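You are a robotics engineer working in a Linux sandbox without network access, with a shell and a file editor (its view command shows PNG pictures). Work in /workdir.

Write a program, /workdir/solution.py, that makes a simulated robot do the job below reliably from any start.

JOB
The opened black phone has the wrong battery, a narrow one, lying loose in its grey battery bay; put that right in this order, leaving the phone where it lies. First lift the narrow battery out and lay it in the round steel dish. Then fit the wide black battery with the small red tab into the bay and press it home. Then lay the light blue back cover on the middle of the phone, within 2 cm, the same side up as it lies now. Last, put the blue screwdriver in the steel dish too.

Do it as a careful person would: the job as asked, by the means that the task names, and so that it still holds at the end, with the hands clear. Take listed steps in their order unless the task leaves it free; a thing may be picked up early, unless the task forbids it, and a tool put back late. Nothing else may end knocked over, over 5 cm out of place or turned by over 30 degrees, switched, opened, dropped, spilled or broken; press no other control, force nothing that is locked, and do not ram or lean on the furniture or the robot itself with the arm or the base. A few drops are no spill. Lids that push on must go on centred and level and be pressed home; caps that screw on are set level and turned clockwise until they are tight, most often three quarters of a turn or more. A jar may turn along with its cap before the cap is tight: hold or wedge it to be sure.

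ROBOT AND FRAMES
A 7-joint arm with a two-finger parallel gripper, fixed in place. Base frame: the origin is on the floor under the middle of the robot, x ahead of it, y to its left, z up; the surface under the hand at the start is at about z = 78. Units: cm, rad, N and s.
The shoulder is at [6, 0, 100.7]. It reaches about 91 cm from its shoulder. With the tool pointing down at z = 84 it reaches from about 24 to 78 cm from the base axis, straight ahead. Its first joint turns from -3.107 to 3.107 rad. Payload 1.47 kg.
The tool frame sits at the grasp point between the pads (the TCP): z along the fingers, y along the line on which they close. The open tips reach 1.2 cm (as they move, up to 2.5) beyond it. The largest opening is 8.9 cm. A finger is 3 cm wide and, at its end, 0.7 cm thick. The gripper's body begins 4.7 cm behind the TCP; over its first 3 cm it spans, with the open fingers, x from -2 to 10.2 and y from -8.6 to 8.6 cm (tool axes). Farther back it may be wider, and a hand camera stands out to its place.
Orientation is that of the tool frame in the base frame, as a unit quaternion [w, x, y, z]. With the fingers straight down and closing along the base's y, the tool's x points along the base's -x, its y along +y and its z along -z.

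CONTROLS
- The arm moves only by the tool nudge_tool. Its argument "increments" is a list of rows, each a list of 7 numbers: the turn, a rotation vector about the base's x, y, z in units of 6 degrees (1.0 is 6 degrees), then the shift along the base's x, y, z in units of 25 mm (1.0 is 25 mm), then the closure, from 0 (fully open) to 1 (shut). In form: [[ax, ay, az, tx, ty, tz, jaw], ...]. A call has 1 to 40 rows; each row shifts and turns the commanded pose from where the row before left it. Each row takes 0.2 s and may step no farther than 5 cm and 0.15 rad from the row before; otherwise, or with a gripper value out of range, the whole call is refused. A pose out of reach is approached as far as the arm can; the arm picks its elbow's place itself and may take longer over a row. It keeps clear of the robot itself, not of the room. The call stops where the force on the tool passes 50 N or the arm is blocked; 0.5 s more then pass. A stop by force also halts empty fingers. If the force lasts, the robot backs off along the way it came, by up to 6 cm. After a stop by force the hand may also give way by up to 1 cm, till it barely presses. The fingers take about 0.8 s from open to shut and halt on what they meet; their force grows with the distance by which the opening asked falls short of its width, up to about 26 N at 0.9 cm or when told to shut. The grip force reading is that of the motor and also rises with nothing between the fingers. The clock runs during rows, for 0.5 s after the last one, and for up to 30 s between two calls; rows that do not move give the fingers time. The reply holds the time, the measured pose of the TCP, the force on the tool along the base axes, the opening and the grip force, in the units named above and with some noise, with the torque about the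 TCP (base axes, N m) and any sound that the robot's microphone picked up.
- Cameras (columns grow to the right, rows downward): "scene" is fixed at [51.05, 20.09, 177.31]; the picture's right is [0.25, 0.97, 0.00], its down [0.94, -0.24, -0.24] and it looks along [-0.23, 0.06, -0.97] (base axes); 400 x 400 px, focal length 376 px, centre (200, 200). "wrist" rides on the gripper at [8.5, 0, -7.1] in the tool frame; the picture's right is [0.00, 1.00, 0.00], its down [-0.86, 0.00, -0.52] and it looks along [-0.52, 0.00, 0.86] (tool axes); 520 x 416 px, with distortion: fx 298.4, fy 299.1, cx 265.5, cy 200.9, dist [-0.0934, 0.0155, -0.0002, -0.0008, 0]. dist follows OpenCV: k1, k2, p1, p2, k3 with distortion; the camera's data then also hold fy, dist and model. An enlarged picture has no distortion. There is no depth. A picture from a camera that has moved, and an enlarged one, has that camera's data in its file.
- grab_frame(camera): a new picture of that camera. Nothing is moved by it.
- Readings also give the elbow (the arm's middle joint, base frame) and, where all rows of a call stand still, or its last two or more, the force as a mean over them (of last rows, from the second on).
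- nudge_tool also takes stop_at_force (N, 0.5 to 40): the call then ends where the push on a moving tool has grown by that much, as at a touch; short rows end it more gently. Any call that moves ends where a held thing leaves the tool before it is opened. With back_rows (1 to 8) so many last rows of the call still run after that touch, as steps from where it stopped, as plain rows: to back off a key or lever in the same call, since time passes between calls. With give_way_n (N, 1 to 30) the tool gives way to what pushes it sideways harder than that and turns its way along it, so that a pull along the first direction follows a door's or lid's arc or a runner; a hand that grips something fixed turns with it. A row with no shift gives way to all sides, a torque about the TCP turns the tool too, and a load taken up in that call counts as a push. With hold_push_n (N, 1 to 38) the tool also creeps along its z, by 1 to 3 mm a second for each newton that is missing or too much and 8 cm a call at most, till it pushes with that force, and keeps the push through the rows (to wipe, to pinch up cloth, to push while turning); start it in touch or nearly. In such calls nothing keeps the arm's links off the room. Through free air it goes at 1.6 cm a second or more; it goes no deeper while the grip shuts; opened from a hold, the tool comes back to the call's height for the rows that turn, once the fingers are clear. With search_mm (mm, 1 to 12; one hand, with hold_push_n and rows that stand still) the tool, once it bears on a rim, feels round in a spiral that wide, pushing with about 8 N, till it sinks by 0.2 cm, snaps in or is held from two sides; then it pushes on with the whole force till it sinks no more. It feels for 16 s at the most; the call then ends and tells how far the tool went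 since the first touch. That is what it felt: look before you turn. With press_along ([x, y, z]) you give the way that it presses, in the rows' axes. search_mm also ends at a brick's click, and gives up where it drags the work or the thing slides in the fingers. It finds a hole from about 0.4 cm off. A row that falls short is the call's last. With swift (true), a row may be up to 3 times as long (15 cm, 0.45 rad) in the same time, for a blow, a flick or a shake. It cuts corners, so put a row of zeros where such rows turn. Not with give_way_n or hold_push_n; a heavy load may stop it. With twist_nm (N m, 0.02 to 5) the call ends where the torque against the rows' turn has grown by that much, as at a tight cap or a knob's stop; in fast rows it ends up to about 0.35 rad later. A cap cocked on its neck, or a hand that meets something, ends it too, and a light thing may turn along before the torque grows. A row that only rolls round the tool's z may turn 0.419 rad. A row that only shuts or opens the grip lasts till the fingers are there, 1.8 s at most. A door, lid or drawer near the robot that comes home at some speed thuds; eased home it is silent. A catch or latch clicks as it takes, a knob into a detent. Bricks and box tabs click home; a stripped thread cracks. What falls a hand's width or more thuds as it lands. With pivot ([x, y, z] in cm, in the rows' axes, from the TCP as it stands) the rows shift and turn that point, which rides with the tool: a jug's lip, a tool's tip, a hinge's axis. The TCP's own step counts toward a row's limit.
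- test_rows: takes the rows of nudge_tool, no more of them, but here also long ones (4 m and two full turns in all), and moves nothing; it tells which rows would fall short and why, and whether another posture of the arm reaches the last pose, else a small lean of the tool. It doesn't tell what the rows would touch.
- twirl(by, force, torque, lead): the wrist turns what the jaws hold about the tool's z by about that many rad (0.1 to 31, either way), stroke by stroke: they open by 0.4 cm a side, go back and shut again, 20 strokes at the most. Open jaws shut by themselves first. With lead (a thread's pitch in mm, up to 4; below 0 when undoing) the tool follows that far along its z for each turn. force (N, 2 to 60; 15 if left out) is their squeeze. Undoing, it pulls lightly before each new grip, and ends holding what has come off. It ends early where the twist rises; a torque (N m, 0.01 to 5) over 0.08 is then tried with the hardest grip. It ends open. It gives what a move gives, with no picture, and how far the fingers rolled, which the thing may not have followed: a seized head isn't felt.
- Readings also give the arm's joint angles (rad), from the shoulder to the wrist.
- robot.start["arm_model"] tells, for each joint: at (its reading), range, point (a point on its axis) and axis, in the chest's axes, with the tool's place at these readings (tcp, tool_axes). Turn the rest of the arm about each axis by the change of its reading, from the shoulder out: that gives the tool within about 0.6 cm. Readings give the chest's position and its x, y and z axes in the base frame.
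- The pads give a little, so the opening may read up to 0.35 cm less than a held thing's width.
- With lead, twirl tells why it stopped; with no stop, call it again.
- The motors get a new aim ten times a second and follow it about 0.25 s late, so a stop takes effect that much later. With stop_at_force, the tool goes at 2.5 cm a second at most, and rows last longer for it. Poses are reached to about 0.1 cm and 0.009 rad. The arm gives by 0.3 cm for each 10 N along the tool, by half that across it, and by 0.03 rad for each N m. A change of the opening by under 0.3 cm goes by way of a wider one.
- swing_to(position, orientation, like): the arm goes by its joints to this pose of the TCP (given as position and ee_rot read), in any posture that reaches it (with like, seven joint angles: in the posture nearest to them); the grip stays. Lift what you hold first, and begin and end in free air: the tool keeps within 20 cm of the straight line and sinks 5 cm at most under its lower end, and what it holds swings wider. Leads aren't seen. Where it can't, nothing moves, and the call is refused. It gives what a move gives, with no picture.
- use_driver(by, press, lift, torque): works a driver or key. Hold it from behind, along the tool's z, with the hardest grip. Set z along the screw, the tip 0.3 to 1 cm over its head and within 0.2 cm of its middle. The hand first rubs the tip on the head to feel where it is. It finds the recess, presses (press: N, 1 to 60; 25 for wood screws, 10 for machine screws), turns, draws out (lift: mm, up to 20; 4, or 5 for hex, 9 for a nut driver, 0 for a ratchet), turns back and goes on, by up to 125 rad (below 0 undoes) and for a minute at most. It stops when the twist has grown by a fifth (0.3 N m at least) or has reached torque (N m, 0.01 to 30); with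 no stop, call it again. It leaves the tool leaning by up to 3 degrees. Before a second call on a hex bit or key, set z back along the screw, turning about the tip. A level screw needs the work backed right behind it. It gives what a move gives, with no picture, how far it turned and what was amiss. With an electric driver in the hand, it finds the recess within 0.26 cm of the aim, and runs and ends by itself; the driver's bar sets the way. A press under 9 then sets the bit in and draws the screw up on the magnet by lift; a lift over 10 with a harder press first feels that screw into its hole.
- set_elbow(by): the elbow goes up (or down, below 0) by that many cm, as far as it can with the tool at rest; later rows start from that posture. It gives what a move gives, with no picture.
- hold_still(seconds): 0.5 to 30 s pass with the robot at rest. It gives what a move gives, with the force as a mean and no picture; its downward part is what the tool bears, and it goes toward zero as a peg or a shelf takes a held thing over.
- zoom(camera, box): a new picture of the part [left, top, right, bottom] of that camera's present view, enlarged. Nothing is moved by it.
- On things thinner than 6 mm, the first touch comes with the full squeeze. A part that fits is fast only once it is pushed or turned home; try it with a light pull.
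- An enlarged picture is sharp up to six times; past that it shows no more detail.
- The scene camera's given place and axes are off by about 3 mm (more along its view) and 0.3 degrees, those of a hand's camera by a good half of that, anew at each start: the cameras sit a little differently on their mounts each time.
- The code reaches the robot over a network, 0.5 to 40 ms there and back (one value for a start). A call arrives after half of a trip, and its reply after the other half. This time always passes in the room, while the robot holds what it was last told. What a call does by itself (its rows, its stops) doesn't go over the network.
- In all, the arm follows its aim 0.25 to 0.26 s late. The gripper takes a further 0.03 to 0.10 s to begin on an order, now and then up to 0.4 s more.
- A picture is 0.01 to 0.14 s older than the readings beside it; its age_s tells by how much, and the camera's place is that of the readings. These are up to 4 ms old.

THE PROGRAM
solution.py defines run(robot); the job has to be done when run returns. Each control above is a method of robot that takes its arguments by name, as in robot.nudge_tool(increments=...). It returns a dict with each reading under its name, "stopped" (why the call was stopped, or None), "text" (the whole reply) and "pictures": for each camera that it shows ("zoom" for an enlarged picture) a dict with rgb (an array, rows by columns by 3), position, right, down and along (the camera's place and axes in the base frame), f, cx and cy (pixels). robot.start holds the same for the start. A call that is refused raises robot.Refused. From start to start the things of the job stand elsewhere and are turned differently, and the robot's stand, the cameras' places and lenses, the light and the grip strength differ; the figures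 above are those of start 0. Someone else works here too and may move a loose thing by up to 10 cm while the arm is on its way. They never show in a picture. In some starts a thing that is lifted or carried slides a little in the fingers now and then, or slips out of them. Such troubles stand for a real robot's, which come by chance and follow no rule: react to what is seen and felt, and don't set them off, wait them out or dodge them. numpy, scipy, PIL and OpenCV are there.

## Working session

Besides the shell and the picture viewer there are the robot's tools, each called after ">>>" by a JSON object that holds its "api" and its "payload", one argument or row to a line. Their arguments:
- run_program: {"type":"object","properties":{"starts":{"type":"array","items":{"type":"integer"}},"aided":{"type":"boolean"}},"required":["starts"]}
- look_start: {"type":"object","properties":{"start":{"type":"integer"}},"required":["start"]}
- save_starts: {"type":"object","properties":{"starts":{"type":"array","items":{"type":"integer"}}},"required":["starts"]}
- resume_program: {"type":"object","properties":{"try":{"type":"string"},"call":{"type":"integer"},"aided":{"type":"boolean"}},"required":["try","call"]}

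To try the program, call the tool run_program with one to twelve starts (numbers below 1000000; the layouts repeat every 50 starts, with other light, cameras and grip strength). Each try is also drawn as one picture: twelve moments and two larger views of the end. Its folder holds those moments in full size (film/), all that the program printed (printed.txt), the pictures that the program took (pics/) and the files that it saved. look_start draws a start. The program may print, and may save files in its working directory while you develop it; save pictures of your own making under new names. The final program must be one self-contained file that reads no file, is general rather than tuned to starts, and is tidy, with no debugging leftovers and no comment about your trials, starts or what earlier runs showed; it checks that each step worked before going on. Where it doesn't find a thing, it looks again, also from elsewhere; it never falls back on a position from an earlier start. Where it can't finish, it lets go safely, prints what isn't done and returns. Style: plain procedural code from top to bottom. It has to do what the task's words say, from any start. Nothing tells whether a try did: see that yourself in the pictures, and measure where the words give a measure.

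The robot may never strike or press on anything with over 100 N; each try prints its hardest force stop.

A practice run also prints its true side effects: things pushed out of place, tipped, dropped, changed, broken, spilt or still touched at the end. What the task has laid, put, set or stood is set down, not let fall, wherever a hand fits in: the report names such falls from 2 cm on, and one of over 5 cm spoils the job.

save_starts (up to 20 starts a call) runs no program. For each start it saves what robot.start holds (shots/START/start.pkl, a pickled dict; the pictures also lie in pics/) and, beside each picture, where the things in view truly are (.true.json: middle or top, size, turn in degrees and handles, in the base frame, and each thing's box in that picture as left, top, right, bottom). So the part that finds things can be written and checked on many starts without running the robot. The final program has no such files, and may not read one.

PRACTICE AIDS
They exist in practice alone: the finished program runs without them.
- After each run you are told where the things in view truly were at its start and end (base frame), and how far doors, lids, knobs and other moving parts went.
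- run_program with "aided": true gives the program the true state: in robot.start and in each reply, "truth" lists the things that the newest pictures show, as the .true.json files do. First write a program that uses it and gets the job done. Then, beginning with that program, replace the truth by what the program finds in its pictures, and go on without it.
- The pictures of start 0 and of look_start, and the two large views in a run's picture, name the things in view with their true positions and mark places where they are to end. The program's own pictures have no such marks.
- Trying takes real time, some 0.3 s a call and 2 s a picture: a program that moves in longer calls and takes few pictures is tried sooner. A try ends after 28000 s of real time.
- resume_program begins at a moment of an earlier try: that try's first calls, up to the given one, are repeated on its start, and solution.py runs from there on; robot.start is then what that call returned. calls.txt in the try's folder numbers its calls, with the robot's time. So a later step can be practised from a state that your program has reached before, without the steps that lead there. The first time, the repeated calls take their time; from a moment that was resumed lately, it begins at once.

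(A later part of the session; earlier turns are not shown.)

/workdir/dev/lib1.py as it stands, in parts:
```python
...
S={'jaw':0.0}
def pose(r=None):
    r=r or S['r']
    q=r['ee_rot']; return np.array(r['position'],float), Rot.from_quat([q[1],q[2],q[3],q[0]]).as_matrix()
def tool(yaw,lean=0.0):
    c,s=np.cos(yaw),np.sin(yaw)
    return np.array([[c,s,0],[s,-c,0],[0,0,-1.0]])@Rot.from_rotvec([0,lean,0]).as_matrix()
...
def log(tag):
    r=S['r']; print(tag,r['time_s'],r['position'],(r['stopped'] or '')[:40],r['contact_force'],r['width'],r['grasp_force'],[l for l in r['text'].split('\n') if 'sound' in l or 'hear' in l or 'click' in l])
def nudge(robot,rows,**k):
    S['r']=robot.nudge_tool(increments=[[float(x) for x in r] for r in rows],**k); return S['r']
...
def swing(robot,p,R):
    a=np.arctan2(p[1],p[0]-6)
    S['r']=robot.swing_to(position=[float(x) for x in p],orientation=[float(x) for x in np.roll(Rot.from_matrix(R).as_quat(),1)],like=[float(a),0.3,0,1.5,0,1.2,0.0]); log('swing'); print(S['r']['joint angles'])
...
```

View /workdir/dev/v.png

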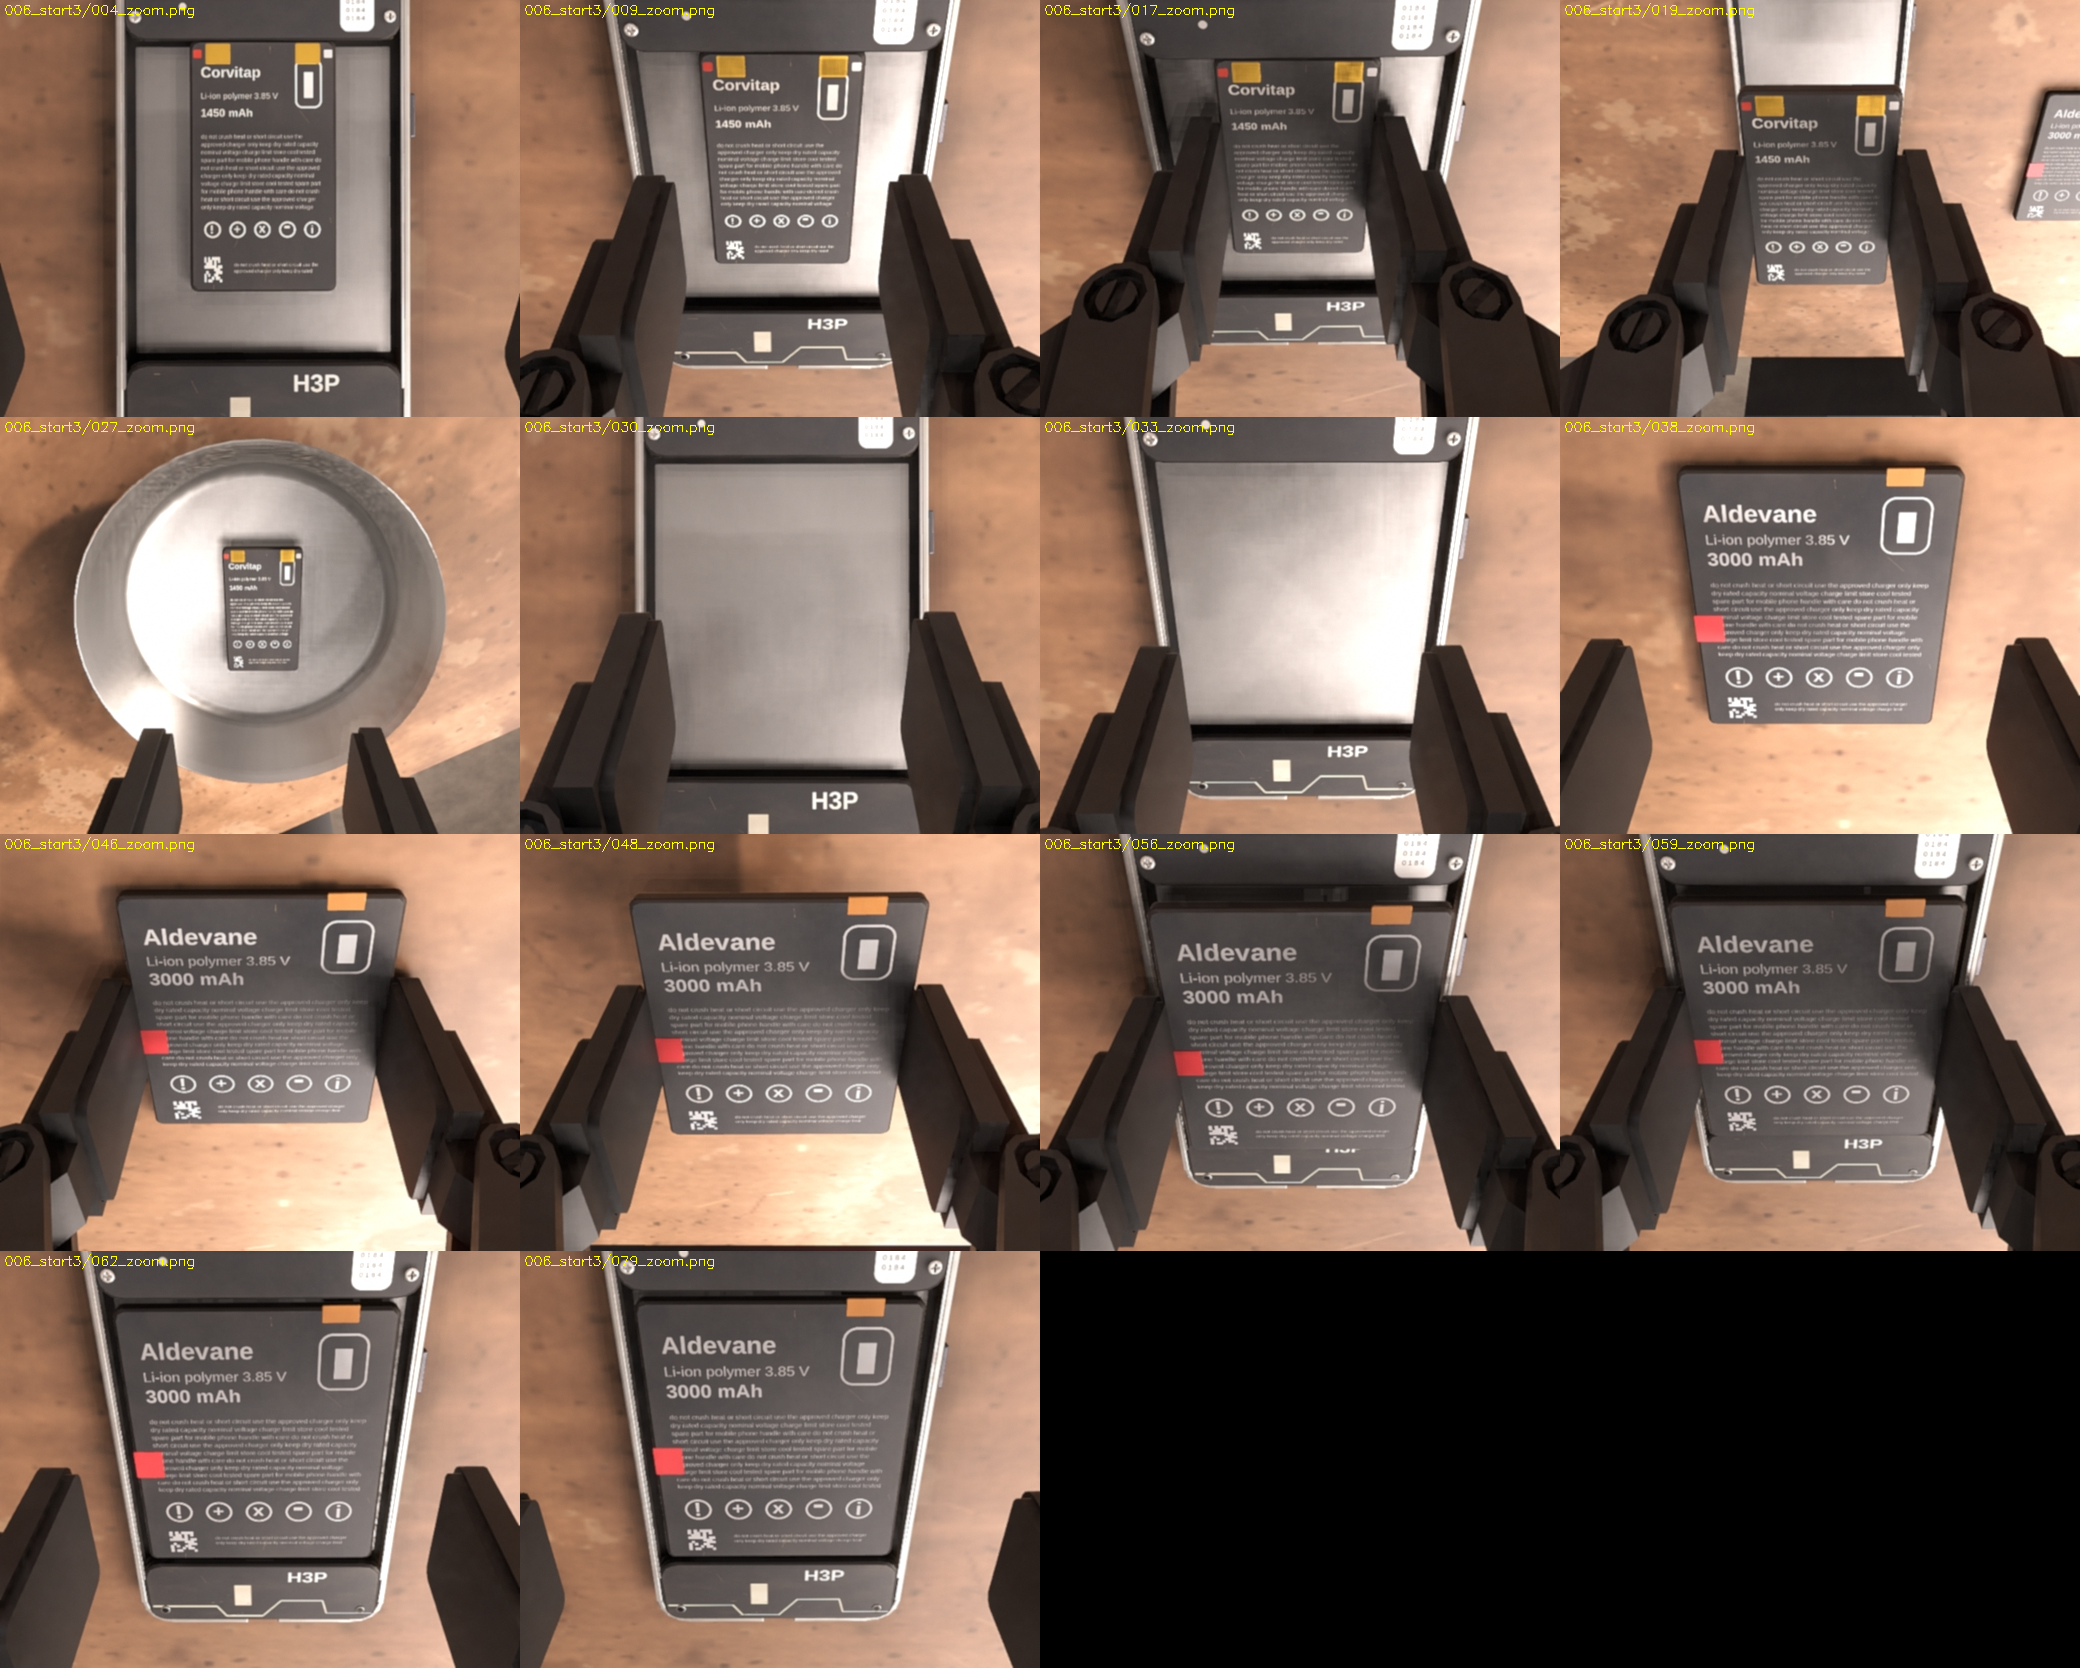

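```bash
cd /workdir; cat > dev/util.py <<'E'
import json,cv2,numpy as np
def load(path):
    c=json.load(open(path[:-4]+'.json'))
    c={k:(np.array(v) if isinstance(v,list) else v) for k,v in c.items()}
    c['rgb']=cv2.imread(path)[...,::-1].copy(); return c
def project(c,P):
    d=np.asarray(P)-c['position']; z=d@c['along']
    x=d@c['right']/z; y=d@c['down']/z
    if 'dist' in c:
        k1,k2,p1,p2,k3=c['dist']; r=x*x+y*y; g=1+k1*r+k2*r*r
        x,y=x*g+2*p1*x*y+p2*(r+2*x*x),y*g+p1*(r+2*y*y)+2*p2*x*y
    return c['cx']+c['f']*x,c['cy']+c.get('fy',c['f'])*y
def top(c,ctr,yaw,hx,hy,z,px,o=0.5):
    a=np.arange(-hx,hx+1e-6,px);b=np.arange(-hy,hy+1e-6,px)
    A,B=np.meshgrid(a,-b); cs,sn=np.cos(yaw),np.sin(yaw)
    P=np.stack([ctr[0]+A*cs-B*sn,ctr[1]+A*sn+B*cs,A*0+z],-1)
    u,v=project(c,P)
    return cv2.remap(c['rgb'],(u-o).astype('f'),(v-o).astype('f'),cv2.INTER_LINEAR)
def grid(im,hx,hy,px):
    im=im.copy()
    for k in range(-int(hx),int(hx)+1):
        x=int(round((k+hx)/px)); cv2.line(im,(x,0),(x,10),(0,255,0),1); cv2.putText(im,str(k),(x-5,22),0,0.35,(0,255,0),1)
    for k in range(-int(hy),int(hy)+1):
        y=int(round((hy-k)/px)); cv2.line(im,(0,y),(10,y),(0,255,0),1); cv2.putText(im,str(k),(12,y+4),0,0.35,(0,255,0),1)
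    return im
E
cat > dev/g1.py <<'E'
from util import *
y=np.radians(45)
a=grid(top(load('../runs/004_start0/pics/002_zoom.png'),(26.87,48.08),y,8,4.5,78.7,0.02),8,4.5,0.02)
b=grid(top(load('../runs/004_start0/pics/008_zoom.png'),(31.82,34.65),y,8,4.5,78.44,0.02),8,4.5,0.02)
c=grid(top(load('../runs/004_start0/pics/010_zoom.png'),(2.9,61.4),y,8,4.5,78.6,0.02),8,4.5,0.02)
d=grid(top(load('../runs/004_start0/pics/013_zoom.png'),(43,51.6),np.radians(112),8,4.5,78.55,0.02),8,4.5,0.02)
cv2.imwrite('v.png',np.vstack([np.hstack([a,b]),np.hstack([c,d])])[...,::-1])
def edges(im,h,px,th=6):
    p=im.astype(float).mean(-1); g=np.gradient(p)
    return [(round(i*px-h,2),int(g[i])) for i in range(1,len(g)-1) if abs(g[i])>th and abs(g[i])>=abs(g[i-1]) and abs(g[i])>abs(g[i+1])]
for f in ('004','030'):
  c=load(f'../runs/006_start3/pics/{f}_zoom.png'); print(c['position'])
  for z in (78.27,78.7):
    im=top(c,(53,15),0,8,4.5,z,0.02)
    print(f,z,'along',edges(im[110:130].mean(0),8,0.02,3))
    print(f,z,'across',edges(im[:,480:520].mean(1),4.5,0.02,3))
c=load('../runs/004_start0/pics/008_zoom.png'); im=top(c,(31.82,34.65),y,8,4.5,78.44,0.02)
print(edges(im[80:90].mean(0),8,0.02,3)); print(edges(im[:,560:575].mean(1),4.5,0.02,3))
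E
cd dev; python3 g1.py
```

```text
[54.02 15.04 94.53]
004 78.27 along [(-6.2, 33), (-4.9, -10), (-4.82, -4), (-4.74, -6), (-4.56, 10), (-4.4, 7), (-4.28, 6), (3.26, -22), (3.42, 8), (3.48, 8), (4.2, 17), (4.38, -17), (4.46, -35)]
004 78.27 across [(-3.78, 23), (-3.58, -31), (-3.28, 21), (-2.26, -3), (-1.9, -20), (-1.84, 10), (-1.62, 7), (-1.5, -4), (-1.4, 7), (-1.36, -4), (-1.3, 4), (-1.2, -3), (-1.12, -3), (-1.06, 5), (-1.0, -4), (-0.72, -3), (-0.62, 5), (-0.52, -5), (-0.46, 5), (-0.42, -4), (-0.32, -5), (-0.26, 3), (-0.16, -5), (-0.08, 4), (0.14, -4), (0.2, 3), (0.32, -3), (0.76, 35), (0.84, -35), (1.0, 29), (1.24, -30), (1.4, 33), (1.48, -34), (1.76, -5), (1.82, 22), (3.2, -26), (3.48, 50), (3.54, -9), (3.6, 9), (3.72, -35), (3.78, 3)]
004 78.7 along [(-6.0, 33), (-4.74, -10), (-4.66, -4), (-4.6, -6), (-4.4, 11), (-4.26, 7), (-4.14, 6), (3.2, -22), (3.36, 8), (3.4, 8), (4.12, 18), (4.28, -18), (4.36, -35)]
004 78.7 across [(-3.68, 24), (-3.48, -33), (-3.2, 22), (-2.2, -3), (-1.86, -22), (-1.8, 10), (-1.58, 7), (-1.46, -3), (-1.38, 6), (-1.32, -4), (-1.04, 5), (-0.98, -4), (-0.7, -3), (-0.6, 5), (-0.52, -4), (-0.46, 5), (-0.4, -4), (-0.32, -4), (-0.16, -4), (-0.08, 4), (0.14, -4), (0.2, 3), (0.32, -4), (0.74, 38), (0.82, -38), (0.96, 30), (1.2, -29), (1.36, 35), (1.44, -36), (1.7, -5), (1.76, 23), (3.1, -27), (3.38, 54), (3.46, -6), (3.5, 10), (3.62, -35), (3.68, 3)]
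[53.9  14.74 94.46]
030 78.27 along [(-6.16, 36), (-4.84, -9), (-4.78, -4), (-4.68, -8), (-4.5, 12), (-4.44, 4), (-4.36, 8), (-4.26, 5), (3.1, -3), (3.3, -26), (3.52, 9), (4.26, 18), (4.42, -18), (4.5, -38)]
030 78.27 across [(-4.12, -3), (-3.76, 23), (-3.68, 8), (-3.56, -31), (-3.26, 25), (3.0, -3), (3.22, -31), (3.5, 54), (3.56, -7), (3.6, 10), (3.66, 5), (3.72, -43), (3.8, 5)]
030 78.7 along [(-5.96, 34), (-4.7, -10), (-4.54, -9), (-4.36, 14), (-4.22, 9), (-4.12, 5), (3.04, -3), (3.22, -27), (3.44, 9), (4.16, 19), (4.32, -19), (4.4, -39)]
030 78.7 across [(-4.02, -3), (-3.66, 24), (-3.46, -32), (-3.16, 25), (2.94, -3), (3.14, -32), (3.4, 59), (3.48, -7), (3.52, 11), (3.64, -40), (3.7, 5)]
[(-4.54, 63), (-3.6, -25), (-3.54, 11), (-3.32, 8), (-3.06, -9), (-2.9, 9), (-2.8, -8), (-2.74, 8), (-2.56, -7), (-1.94, 3), (-1.74, -3), (-1.12, 16), (-1.02, -10), (-0.9, 14), (-0.8, -11), (-0.66, 18), (0.16, -23), (0.28, 11), (0.38, -9), (0.5, 9), (0.62, -13), (0.76, 14), (0.86, -15), (0.98, 12), (1.1, -10), (1.6, 24), (1.68, -20), (1.74, 13), (1.8, -9), (1.86, 20), (1.92, -26), (2.14, 20), (2.2, -11), (2.4, -11), (2.72, 19), (2.88, -4), (3.0, -4), (3.88, -9), (4.24, 3), (4.88, -48)]
[(-3.64, -3), (-3.34, -9), (-3.28, 12), (1.24, 7), (2.2, -7), (2.84, -7), (2.9, 16)]
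```

View /workdir/dev/v.png

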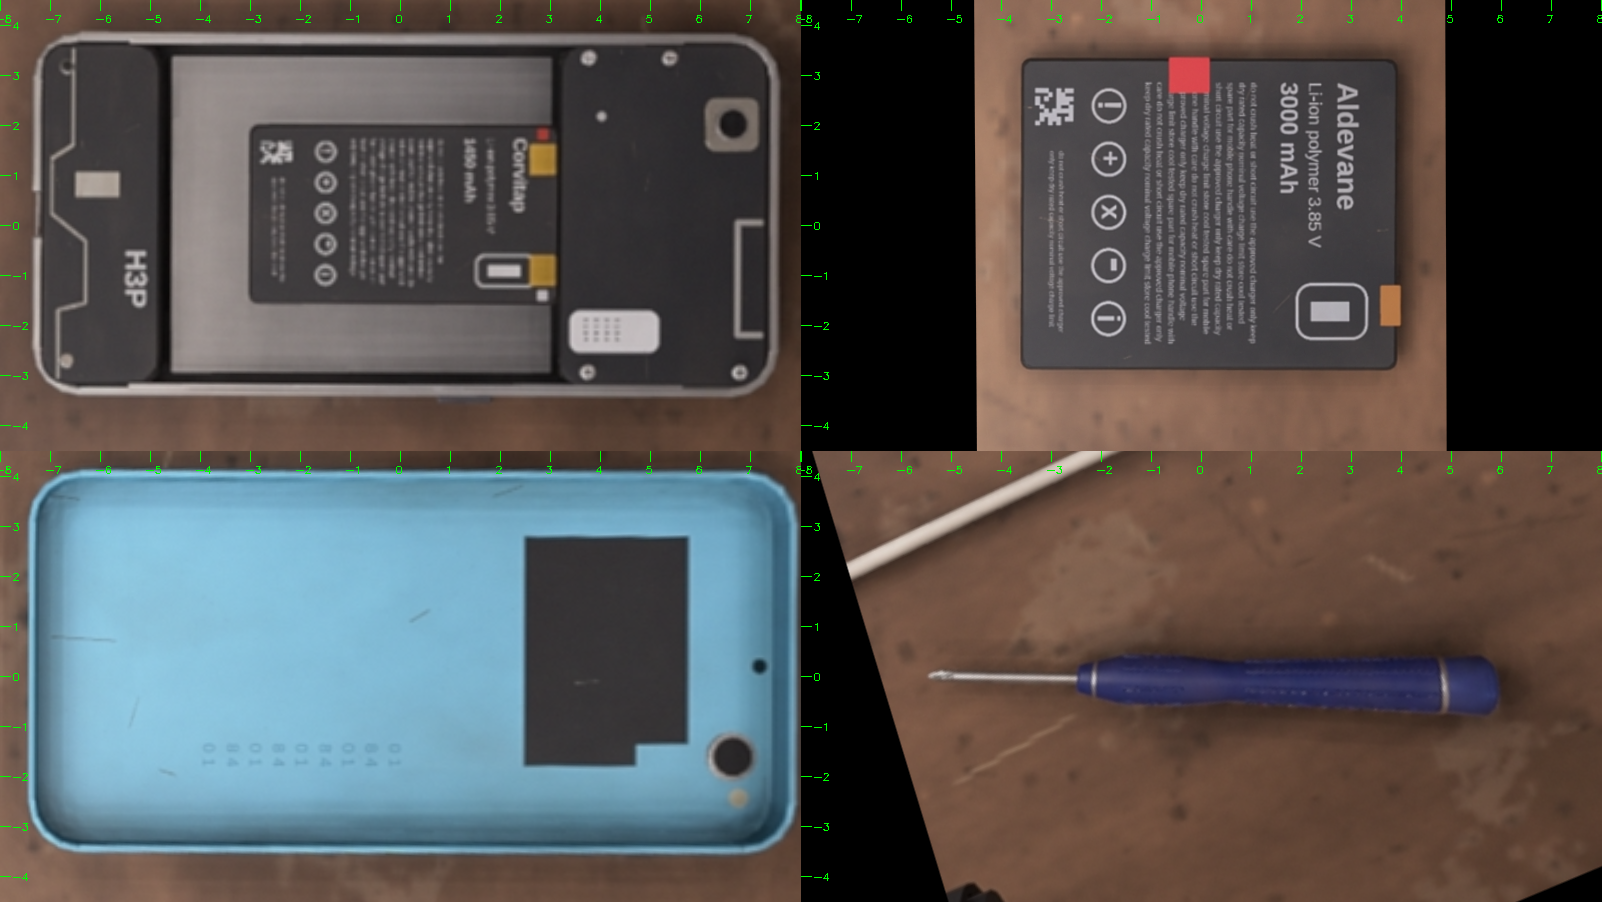

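```bash
cd /workdir; cat > dev/vis.py <<'E'
import cv2
import numpy as np

BENCH = 78.0
WOOD, DARK, LABEL, STEEL = (135, 95, 72), (52, 49, 51), (70, 67, 69), (150, 143, 143)
RED, GOLD, SKY, NAVY = (225, 70, 75), (195, 145, 55), (130, 190, 222), (48, 46, 105)

# Each thing seen from above: half length and half width, height of the face that is seen,
# and coloured patches (x from, x to, y from, y to, colour), x running along the thing.
SHAPES = {
    "phone": (7.3, 3.6, 0.7, [(-7.3, 7.3, -3.6, 3.6, DARK), (-4.7, 3.05, -3.2, 3.2, STEEL),
                              (-3.05, 3.05, -1.77, 1.77, LABEL), (3.2, 5.0, -2.7, -1.9, (200, 195, 200))]),
    "narrow battery": (3.05, 1.77, 0.42, [(-3.05, 3.05, -1.77, 1.77, LABEL), (2.45, 2.95, 0.8, 1.4, GOLD),
                                          (2.45, 2.95, -1.4, -0.8, GOLD)]),
    "wide battery": (3.7, 3.06, 0.44, [(-3.7, 3.7, -3.06, 3.06, LABEL), (-0.8, 0.0, 2.4, 3.1, RED),
                                       (3.4, 3.8, -2.2, -1.4, GOLD)]),
    "cover": (7.55, 3.8, 0.6, [(-7.55, 7.55, -3.8, 3.8, SKY), (2.3, 5.6, -2.1, 2.5, DARK)]),
    "screwdriver": (5.6, 0.55, 0.55, [(-5.6, -2.6, -0.1, 0.1, (200, 195, 195)), (-2.6, 5.6, -0.55, 0.55, NAVY)]),
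    "dish": (7.4, 7.4, 4.3, []),
}

def project(pic, points):
    d = np.asarray(points, float) - pic["position"]
    depth = np.maximum(d @ pic["along"], 1e-3)
    x, y = d @ pic["right"] / depth, d @ pic["down"] / depth
    if "dist" in pic:
        r = np.minimum(x * x + y * y, 2.0)
        gain = 1 + pic["dist"][0] * r + pic["dist"][1] * r * r
        x, y = x * gain, y * gain
    return pic["cx"] + pic["f"] * x, pic["cy"] + pic.get("fy", pic["f"]) * y

def axes(yaw):
    return np.array([np.cos(yaw), np.sin(yaw)]), np.array([-np.sin(yaw), np.cos(yaw)])

def top_view(pic, image, centre, yaw, z, xs, ys):
    ex, ey = axes(yaw)
    flat = centre + xs[None, :, None] * ex + ys[:, None, None] * ey
    u, v = project(pic, np.dstack([flat, np.full(flat.shape[:2], z)]))
    return cv2.remap(image, np.float32(u - 0.5), np.float32(v - 0.5), cv2.INTER_LINEAR,
                     borderMode=cv2.BORDER_CONSTANT, borderValue=cv2.mean(image))

def features(rgb, light):
    r, g, b = np.moveaxis(np.log(np.float32(rgb) + 15), -1, 0)
    return np.float32(np.dstack([light * (r + g + b) / 3, 1.5 * (r - b), 2 * g - r - b]))

def ticks(half, px):
    n = int(round(half / px))
    return np.arange(-n, n + 1) * px

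def drawing(name, ground, px):
    hx, hy, _, patches = SHAPES[name]
    x, y = np.meshgrid(ticks(hx + 1.2, px), ticks(hy + 1.2, px))
    rgb = np.zeros(x.shape + (3,), np.float32) + ground
    for x0, x1, y0, y1, colour in patches:
        part = (np.clip(np.minimum(x - x0, x1 - x) / px + 0.5, 0, 1) * np.clip(np.minimum(y - y0, y1 - y) / px + 0.5, 0, 1))[..., None]
        rgb = rgb * (1 - part) + part * colour
    if name == "dish":
        rgb[np.hypot(x, y) < hx] = STEEL
    return rgb

def match(pic, name, centre, span, ground=WOOD, floor=BENCH, px=0.3):
    light = 0.1 if name == "dish" else 1.0
    z = floor + SHAPES[name][2]
    blur = max(0.5, 0.5 * px * pic["f"] / (pic["position"][2] - z))
    image = cv2.GaussianBlur(features(pic["rgb"], light), (0, 0), blur)
    model = cv2.GaussianBlur(features(drawing(name, ground, px), light), (0, 0), 0.7)
    grid = ticks(span + SHAPES[name][0] + 1.5, px)
    found = []
    for yaw in [0.0] if name == "dish" else np.radians(np.arange(0, 180, 7.5)):
        view = top_view(pic, image, centre, yaw, z, grid, grid)
        for turn, shape in ((0, model), (np.pi, model[::-1, ::-1].copy())):
            scores = cv2.matchTemplate(view, shape, cv2.TM_CCOEFF_NORMED)
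            for _ in range(3):
                _, score, _, (i, j) = cv2.minMaxLoc(scores)
                cv2.circle(scores, (i, j), int(4 / px), -1, -1)
                ex, ey = axes(yaw)
                found.append((score, centre + grid[i + model.shape[1] // 2] * ex + grid[j + model.shape[0] // 2] * ey, yaw + turn))
    found.sort(key=lambda f: -f[0])
    best = []
    for f in found:
        if all(np.linalg.norm(f[1] - b[1]) > 5 for b in best):
            best.append(f)
    return best[:4]
E
cat > dev/t1.py <<'E'
import pickle,json,time,sys
from vis import *
N={'phone':'opened phone','wide battery':'phone battery','cover':'phone back cover','screwdriver':'blue screwdriver','dish':'steel parts dish'}
for s in range(40):
    d=pickle.load(open(f'../shots/{s}/start.pkl','rb')); T={}
    for c in('scene','wrist'):
        for t in json.load(open(f'../shots/{s}/pics/000_{c}.true.json'))['things']: T[t['name']]=t
    pic=d['pictures']['scene']; out=f'{s:2d} '; t0=time.time()
    ctr=(pic['position']+pic['along']*(78-pic['position'][2])/pic['along'][2])[:2]
    for n,k in N.items():
        if k not in T: out+='| none '; continue
        b=match(pic,n,ctr,55)
        e=[np.linalg.norm(f[1]-T[k]['centre'][:2]) for f in b]
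        good=[(f,x) for f,x in zip(b,e) if x<3]; bad=[f[0] for f,x in zip(b,e) if x>=3]
        if good:
            f,x=good[0]; dy=(np.degrees(f[2])-T[k]['yaw']-90+180)%360-180
            out+=f'| {n[:3]} {f[0]:.2f}/{max(bad):.2f} e{x:.1f} {dy if n!="dish" else 0:4.0f}'
        else: out+=f'| {n[:3]} MISS/{max(bad):.2f}          '
    print(out,f'{time.time()-t0:.0f}s',flush=True)
E
cd dev; python3 t1.py
```

```text
 0 | pho 0.83/0.54 e0.4    0| wid 0.92/0.60 e0.6    0| cov 0.90/0.66 e0.4    0| scr 0.92/0.53 e0.5    0| dis 0.92/0.62 e0.7    0 24s
 1 | pho 0.79/0.57 e1.1    0| wid 0.88/0.51 e1.1    0| cov 0.95/0.55 e1.1    0| scr 0.90/0.49 e1.2   -4| dis 0.93/0.66 e1.3    0 23s
 2 | pho 0.80/0.56 e0.2    0| wid 0.91/0.52 e0.2    0| cov 0.95/0.71 e0.2    0| scr 0.87/0.45 e0.2   -4| dis 0.93/0.64 e0.5    0 24s
 3 | pho 0.79/0.57 e0.5    0| wid 0.88/0.64 e0.8    0| cov 0.95/0.62 e0.7    0| scr 0.86/0.51 e0.9   -0| dis 0.94/0.66 e0.6    0 23s
 4 | pho 0.81/0.55 e0.3    0| wid 0.93/0.56 e0.4    0| cov 0.96/0.60 e0.4    0| scr 0.92/0.51 e0.6    3| dis 0.87/0.55 e0.3    0 23s
 5 | pho 0.82/0.58 e1.3    0| wid 0.93/0.52 e1.2    0| cov 0.96/0.66 e1.4    0| scr 0.94/0.49 e1.1   -1| dis 0.94/0.65 e1.0    0 24s
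 6 | pho 0.82/0.57 e0.8    0| wid 0.91/0.50 e0.5    0| cov 0.96/0.67 e0.7    0| scr 0.87/0.47 e0.5    0| dis 0.95/0.65 e0.6    0 29s
 7 | pho 0.81/0.54 e0.4    0| wid 0.94/0.50 e0.3    0| cov 0.94/0.68 e0.5    0| scr 0.46/0.57 e0.3    4| dis 0.94/0.62 e0.6    0 34s
 8 | pho 0.84/0.55 e0.6    0| wid 0.93/0.58 e0.6    0| cov 0.93/0.70 e0.4    0| scr MISS/0.87          | dis 0.96/0.65 e0.4    0 35s
 9 | pho 0.78/0.58 e0.6    0| wid 0.92/0.59 e0.9    0| cov 0.96/0.65 e0.8    0| scr 0.54/0.89 e2.9   -4| dis 0.94/0.65 e0.6    0 35s
10 | pho 0.78/0.56 e0.1    0| wid 0.75/0.48 e0.3    8| cov 0.96/0.66 e0.2    0| scr MISS/0.90          | dis 0.94/0.62 e0.4    0 28s
11 | pho 0.82/0.58 e0.7    0| wid 0.94/0.47 e0.8    0| cov 0.95/0.64 e1.0    0| scr 0.91/0.47 e0.8    0| dis 0.96/0.64 e0.7    0 29s
12 | pho 0.81/0.53 e0.5    0| wid 0.92/0.61 e0.4    0| cov 0.92/0.68 e0.6    0| scr 0.83/0.52 e0.5   -4| dis 0.92/0.64 e0.6    0 28s
13 | pho 0.84/0.54 e0.8    0| wid 0.92/0.51 e0.7    0| cov 0.94/0.66 e0.8    0| scr 0.87/0.50 e0.7   -4| dis 0.92/0.63 e0.4    0 27s
14 | pho 0.84/0.56 e0.4    0| wid 0.92/0.56 e0.5    0| cov 0.95/0.68 e0.5    0| scr MISS/0.94          | dis 0.96/0.65 e0.3    0 29s
15 | pho 0.86/0.55 e0.7    0| wid 0.93/0.54 e0.9    0| cov 0.95/0.69 e1.1    0| scr 0.92/0.52 e0.6    3| dis 0.95/0.67 e0.9    0 27s
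16 | pho 0.84/0.58 e0.5    0| wid 0.91/0.71 e0.7    0| cov 0.95/0.67 e0.4    0| scr 0.94/0.58 e0.6    0| dis 0.95/0.65 e0.6    0 25s
17 | pho 0.83/0.51 e0.2    0| wid 0.91/0.50 e0.4    0| cov 0.83/0.61 e0.7    0| scr 0.92/0.46 e2.9 -177| dis 0.87/0.63 e0.5    0 27s
18 | pho 0.82/0.50 e0.5    0| wid 0.91/0.58 e0.6    0| cov 0.76/0.69 e0.6    0| scr 0.90/0.50 e0.7    0| dis 0.96/0.65 e0.8    0 36s
19 | pho 0.82/0.43 e0.3    0| wid 0.86/0.54 e0.5    8| cov 0.63/0.55 e0.7    0| scr 0.92/0.52 e0.3  179| dis 0.90/0.64 e0.8    0 32s
Still running in the background as job /tmp/bash_jobs.1000/d832751aa56d (pid 1359).
```

```bash
cd /workdir; tail -20 /tmp/bash_jobs.1000/d832751aa56d/stdout | cut -c1-150; cat dev/lib1.py > solution.py; cat >> solution.py <<'E'
def run(robot):
    S['r']=robot.start
    R=tool(0); base=np.array([52.15,15,86.])
    rng=np.random.default_rng(0)
    swing(robot,base,R)
    cmd=base.copy()
    for k in range(8):
        t=base+rng.uniform(-3,3,3)
        d=t-cmd; cmd=t
        nudge(robot,[[0,0,0,*(d/3/2.5),0]]*3)
        out=[np.round(pose()[0]-t,2).tolist()]
        for i in range(3):
            nudge(robot,[[0]*7]); out.append(np.round(pose()[0]-t,2).tolist())
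        print(out, np.round(Rot.from_matrix(pose()[1]@R.T).as_rotvec(),3))
    for k in range(3):
        out=[]
        for i in range(6):
            d=np.array([0.03*(k==0),0.03*(k==1),-0.03*(k==2)]); cmd=cmd+d
            nudge(robot,[[0,0,0,*(d/2.5),0]]); out.append(np.round(pose()[0]-cmd,2).tolist())
        print(out)
    for k in range(4):
        out=[]
        for i in range(4):
            d=np.array([0,0,0.5*(-1)**(i+1)]); cmd=cmd+d
            nudge(robot,[[0,0,0,*(d/2.5/10),0]]*10); out.append(np.round(pose()[0]-cmd,2).tolist())
        print(out)
E
```

```text
 4 | pho 0.81/0.55 e0.3    0| wid 0.93/0.56 e0.4    0| cov 0.96/0.60 e0.4    0| scr 0.92/0.51 e0.6    3| dis 0.87/0.55 e0.3    0 23s
 5 | pho 0.82/0.58 e1.3    0| wid 0.93/0.52 e1.2    0| cov 0.96/0.66 e1.4    0| scr 0.94/0.49 e1.1   -1| dis 0.94/0.65 e1.0    0 24s
 6 | pho 0.82/0.57 e0.8    0| wid 0.91/0.50 e0.5    0| cov 0.96/0.67 e0.7    0| scr 0.87/0.47 e0.5    0| dis 0.95/0.65 e0.6    0 29s
 7 | pho 0.81/0.54 e0.4    0| wid 0.94/0.50 e0.3    0| cov 0.94/0.68 e0.5    0| scr 0.46/0.57 e0.3    4| dis 0.94/0.62 e0.6    0 34s
 8 | pho 0.84/0.55 e0.6    0| wid 0.93/0.58 e0.6    0| cov 0.93/0.70 e0.4    0| scr MISS/0.87          | dis 0.96/0.65 e0.4    0 35s
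 9 | pho 0.78/0.58 e0.6    0| wid 0.92/0.59 e0.9    0| cov 0.96/0.65 e0.8    0| scr 0.54/0.89 e2.9   -4| dis 0.94/0.65 e0.6    0 35s
10 | pho 0.78/0.56 e0.1    0| wid 0.75/0.48 e0.3    8| cov 0.96/0.66 e0.2    0| scr MISS/0.90          | dis 0.94/0.62 e0.4    0 28s
11 | pho 0.82/0.58 e0.7    0| wid 0.94/0.47 e0.8    0| cov 0.95/0.64 e1.0    0| scr 0.91/0.47 e0.8    0| dis 0.96/0.64 e0.7    0 29s
12 | pho 0.81/0.53 e0.5    0| wid 0.92/0.61 e0.4    0| cov 0.92/0.68 e0.6    0| scr 0.83/0.52 e0.5   -4| dis 0.92/0.64 e0.6    0 28s
13 | pho 0.84/0.54 e0.8    0| wid 0.92/0.51 e0.7    0| cov 0.94/0.66 e0.8    0| scr 0.87/0.50 e0.7   -4| dis 0.92/0.63 e0.4    0 27s
14 | pho 0.84/0.56 e0.4    0| wid 0.92/0.56 e0.5    0| cov 0.95/0.68 e0.5    0| scr MISS/0.94          | dis 0.96/0.65 e0.3    0 29s
15 | pho 0.86/0.55 e0.7    0| wid 0.93/0.54 e0.9    0| cov 0.95/0.69 e1.1    0| scr 0.92/0.52 e0.6    3| dis 0.95/0.67 e0.9    0 27s
16 | pho 0.84/0.58 e0.5    0| wid 0.91/0.71 e0.7    0| cov 0.95/0.67 e0.4    0| scr 0.94/0.58 e0.6    0| dis 0.95/0.65 e0.6    0 25s
17 | pho 0.83/0.51 e0.2    0| wid 0.91/0.50 e0.4    0| cov 0.83/0.61 e0.7    0| scr 0.92/0.46 e2.9 -177| dis 0.87/0.63 e0.5    0 27s
18 | pho 0.82/0.50 e0.5    0| wid 0.91/0.58 e0.6    0| cov 0.76/0.69 e0.6    0| scr 0.90/0.50 e0.7    0| dis 0.96/0.65 e0.8    0 36s
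19 | pho 0.82/0.43 e0.3    0| wid 0.86/0.54 e0.5    8| cov 0.63/0.55 e0.7    0| scr 0.92/0.52 e0.3  179| dis 0.90/0.64 e0.8    0 32s
20 | pho 0.81/0.54 e0.6    0| wid 0.92/0.49 e0.9    0| cov 0.94/0.64 e0.8    0| scr 0.91/0.50 e1.0   -2| dis 0.93/0.62 e0.7    0 28s
21 | pho 0.81/0.62 e0.9    0| wid 0.92/0.70 e0.8    0| cov 0.96/0.67 e0.9    0| scr 0.84/0.57 e0.8    3| dis 0.95/0.64 e0.6    0 25s
22 | pho 0.75/0.65 e0.4    0| wid 0.90/0.70 e0.4    0| cov 0.95/0.64 e0.2    0| scr 0.88/0.56 e2.9 -177| dis 0.93/0.60 e0.3    0 32s
23 | pho 0.85/0.56 e0.7    0| wid 0.93/0.54 e1.0    0| cov 0.94/0.68 e0.9    0| scr 0.88/0.51 e0.9  141| dis 0.95/0.67 e0.6    0 32s
```

>>> {"api": "run_program", "payload": {
  "starts": [3]
}}

```text
start 3: the program ran to its end; ended at 84 s after 67 calls; force stops 0; side effects: none; picture: runs/007_start3/film.png
truly, at the start (base frame, cm): thin old battery middle [53.0, 15.0, 78.5], turned -90.0 degrees; steel parts dish middle [45.1, -25.2, 80.1], turned 56.0 degrees; opened phone middle [53.0, 15.0, 78.4], turned -90.0 degrees; phone back cover middle [48.6, 52.8, 78.3], turned -90.0 degrees; blue screwdriver middle [66.6, -7.7, 78.5], turned -67.0 degrees; phone battery middle [47.0, 2.0, 78.2], turned -90.0 degrees; board cover middle [58.1, 15.0, 78.6], turned -90.0 degrees; charging cable middle [68.6, 10.6, 78.2]
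truly, at the end (base frame, cm): thin old battery middle [53.0, 15.0, 78.5], turned -90.0 degrees; steel parts dish middle [45.1, -25.2, 80.1], turned 56.0 degrees; opened phone middle [53.0, 15.0, 78.4], turned -90.0 degrees; phone back cover middle [48.6, 52.8, 78.3], turned -90.0 degrees; blue screwdriver middle [66.6, -7.7, 78.5], turned -67.0 degrees; phone power button middle [54.2, 11.3, 78.4], slid to -0.0 (shut 0.0, open 0.1); phone screw middle [56.6, 18.1, 78.6], turned -90.0 degrees; phone screw middle [56.6, 11.9, 78.6], turned -90.0 degrees; board cover middle [58.1, 15.0, 78.6], turned -90.0 degrees; phone screw middle [58.2, 18.1, 78.6], turned -90.0 degrees; phone screw middle [59.6, 11.9, 78.6], turned -90.0 degrees; phone battery middle [47.0, 2.0, 78.2], turned -90.0 degrees; charging cable middle [68.6, 10.6, 78.2]; label backing strip middle [83.5, 10.3, 78.0]; rubber band middle [82.0, 0.4, 80.4], turned -62.0 degrees; rubber band middle [82.6, 1.6, 80.2], turned -90.0 degrees
truly, parts that move: phone power button slides from 0 (shut) to 1 (open) mm: -0 at the start, -0 to -0 on the way, -0 at the end
swing 3.9 [52.17, 14.99, 85.93]  [0.6, -0.1, -1.2] 8.88 0.2 []
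[0.354, 0.192, -0.042, 2.133, 0.014, 0.819, 0.302]
[[0.06, -0.02, 0.05], [0.03, 0.04, -0.07], [0.03, 0.03, -0.07], [0.03, 0.03, -0.07]] [0.    0.002 0.004]
[[-0.15, -0.08, -0.06], [-0.11, -0.06, -0.01], [-0.11, -0.06, -0.01], [-0.11, -0.06, -0.01]] [0.    0.002 0.004]
[[0.13, 0.07, -0.07], [0.06, 0.05, -0.07], [0.07, 0.06, -0.07], [0.07, 0.06, -0.07]] [0.    0.002 0.004]
[[0.09, 0.0, 0.02], [0.06, 0.04, -0.02], [0.06, 0.04, -0.01], [0.06, 0.04, -0.02]] [0.    0.002 0.004]
[[0.03, -0.02, -0.06], [0.06, -0.01, -0.08], [0.06, -0.0, -0.08], [0.06, -0.0, -0.08]] [0.    0.002 0.004]
[[0.09, -0.03, -0.02], [0.07, -0.04, -0.02], [0.07, -0.04, -0.02], [0.07, -0.04, -0.02]] [0.    0.002 0.004]
[[-0.04, 0.0, -0.09], [-0.06, 0.03, -0.09], [-0.05, 0.03, -0.08], [-0.05, 0.03, -0.08]] [0.    0.002 0.004]
[[0.01, 0.1, -0.13], [0.04, 0.1, -0.11], [0.04, 0.09, -0.12], [0.04, 0.09, -0.11]] [0.    0.002 0.004]
[[0.01, 0.09, -0.12], [-0.02, 0.09, -0.12], [0.02, -0.0, -0.01], [-0.01, 0.01, -0.02], [-0.04, 0.01, -0.02], [-0.07, 0.01, -0.02]]
[[-0.07, -0.02, -0.02], [-0.07, -0.05, -0.02], [0.0, 0.01, -0.12], [0.0, 0.12, -0.03], [0.0, 0.07, -0.03], [0.0, 0.04, -0.04]]
[[-0.02, 0.05, -0.11], [-0.02, 0.05, -0.07], [-0.02, 0.05, -0.04], [0.0, 0.07, -0.12], [0.0, 0.07, -0.08], [0.06, -0.03, -0.03]]
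[[-0.02, 0.06, 0.02], [-0.03, 0.04, -0.06], [0.0, 0.06, 0.02], [-0.03, 0.06, -0.04]]
[[0.02, 0.09, -0.06], [0.04, -0.0, -0.02], [0.05, 0.05, -0.06], [-0.08, 0.06, -0.1]]
[[-0.06, 0.09, -0.0], [0.02, -0.0, -0.04], [0.0, -0.0, 0.03], [0.01, 0.01, -0.03]]
[[0.03, 0.02, -0.06], [0.0, 0.03, -0.05], [-0.02, -0.05, 0.02], [0.08, 0.05, -0.04]]
```

```bash
cd /workdir/dev; kill -- -$(cat /tmp/bash_jobs.1000/d832751aa56d/pid) 2>/dev/null; cat > t2.py <<'E'
import pickle,json
from vis import *
from scipy.spatial.transform import Rotation as Rot
def wd(tip,z):
    F=tip-z*27.2; d=F-[6,0,100.7]; a=d@z
    return np.hypot(a,np.sqrt(d@d-a*a)-7.6)
ims=[]
for s in range(40):
    d=pickle.load(open(f'../shots/{s}/start.pkl','rb')); T={}
    for c in('scene','wrist'):
        for t in json.load(open(f'../shots/{s}/pics/000_{c}.true.json'))['things']: T[t['name']]=t
    pic=d['pictures']['scene']; t=T['blue screwdriver']
    v=top_view(pic,pic['rgb'],np.array(t['centre'][:2]),np.radians(t['yaw']+90),78.5,ticks(10,0.1),-ticks(7,0.1)).copy()
    cv2.putText(v,str(s),(3,14),0,0.5,(255,255,0),1); ims.append(v)
    for n in('blue screwdriver','phone back cover'):
        t=T[n]; c=np.array(t['centre'][:2]); r=c-[6,0]; D=np.linalg.norm(r)
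        if D<69: continue
        ex,ey=axes(np.radians(t['yaw']+90)); sg=np.sign(ex@r); ex,ey=ex*sg,ey*sg; ey=ey*np.sign(ey@r)
        res=None
        for roll in range(0,40,2):
            for pitch in range(0,40,2):
                a,b=np.radians([pitch,roll]); z=np.r_[ex*np.sin(a)+ey*np.cos(a)*np.sin(b),-np.cos(a)*np.cos(b)]
                if wd(np.r_[c,78.5],z)<63.8 and not res: res=(roll,pitch)
        print(s,n,round(D),'angle to radial',round(np.degrees(np.arccos(ex@r/D))),'tail out' if sg>0 else 'tail in','roll,pitch',res)
cv2.imwrite('v.png',np.vstack([np.hstack(ims[i*8:i*8+8]) for i in range(5)])[...,::-1])
E
python3 t2.py
```

```text
1 blue screwdriver 81 angle to radial 20 tail out roll,pitch (0, 24)
1 phone back cover 71 angle to radial 37 tail out roll,pitch (0, 0)
4 blue screwdriver 76 angle to radial 9 tail out roll,pitch (0, 12)
6 blue screwdriver 71 angle to radial 23 tail out roll,pitch (0, 2)
6 phone back cover 71 angle to radial 47 tail out roll,pitch (0, 2)
9 blue screwdriver 72 angle to radial 85 tail in roll,pitch (2, 0)
14 blue screwdriver 74 angle to radial 13 tail out roll,pitch (0, 6)
14 phone back cover 73 angle to radial 42 tail out roll,pitch (0, 8)
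16 blue screwdriver 83 angle to radial 76 tail in roll,pitch (26, 14)
16 phone back cover 69 angle to radial 46 tail out roll,pitch (0, 0)
17 blue screwdriver 72 angle to radial 33 tail out roll,pitch (0, 2)
20 blue screwdriver 70 angle to radial 71 tail out roll,pitch (0, 0)
23 phone back cover 75 angle to radial 44 tail out roll,pitch (0, 12)
29 blue screwdriver 73 angle to radial 57 tail in roll,pitch (0, 8)
30 phone back cover 72 angle to radial 38 tail out roll,pitch (0, 2)
32 blue screwdriver 70 angle to radial 9 tail in roll,pitch (0, 0)
35 blue screwdriver 79 angle to radial 42 tail in roll,pitch (0, 26)
35 phone back cover 74 angle to radial 38 tail out roll,pitch (0, 10)
36 blue screwdriver 69 angle to radial 69 tail in roll,pitch (0, 0)
37 blue screwdriver 73 angle to radial 70 tail in roll,pitch (0, 12)
37 phone back cover 81 angle to radial 46 tail out roll,pitch (0, 34)
```

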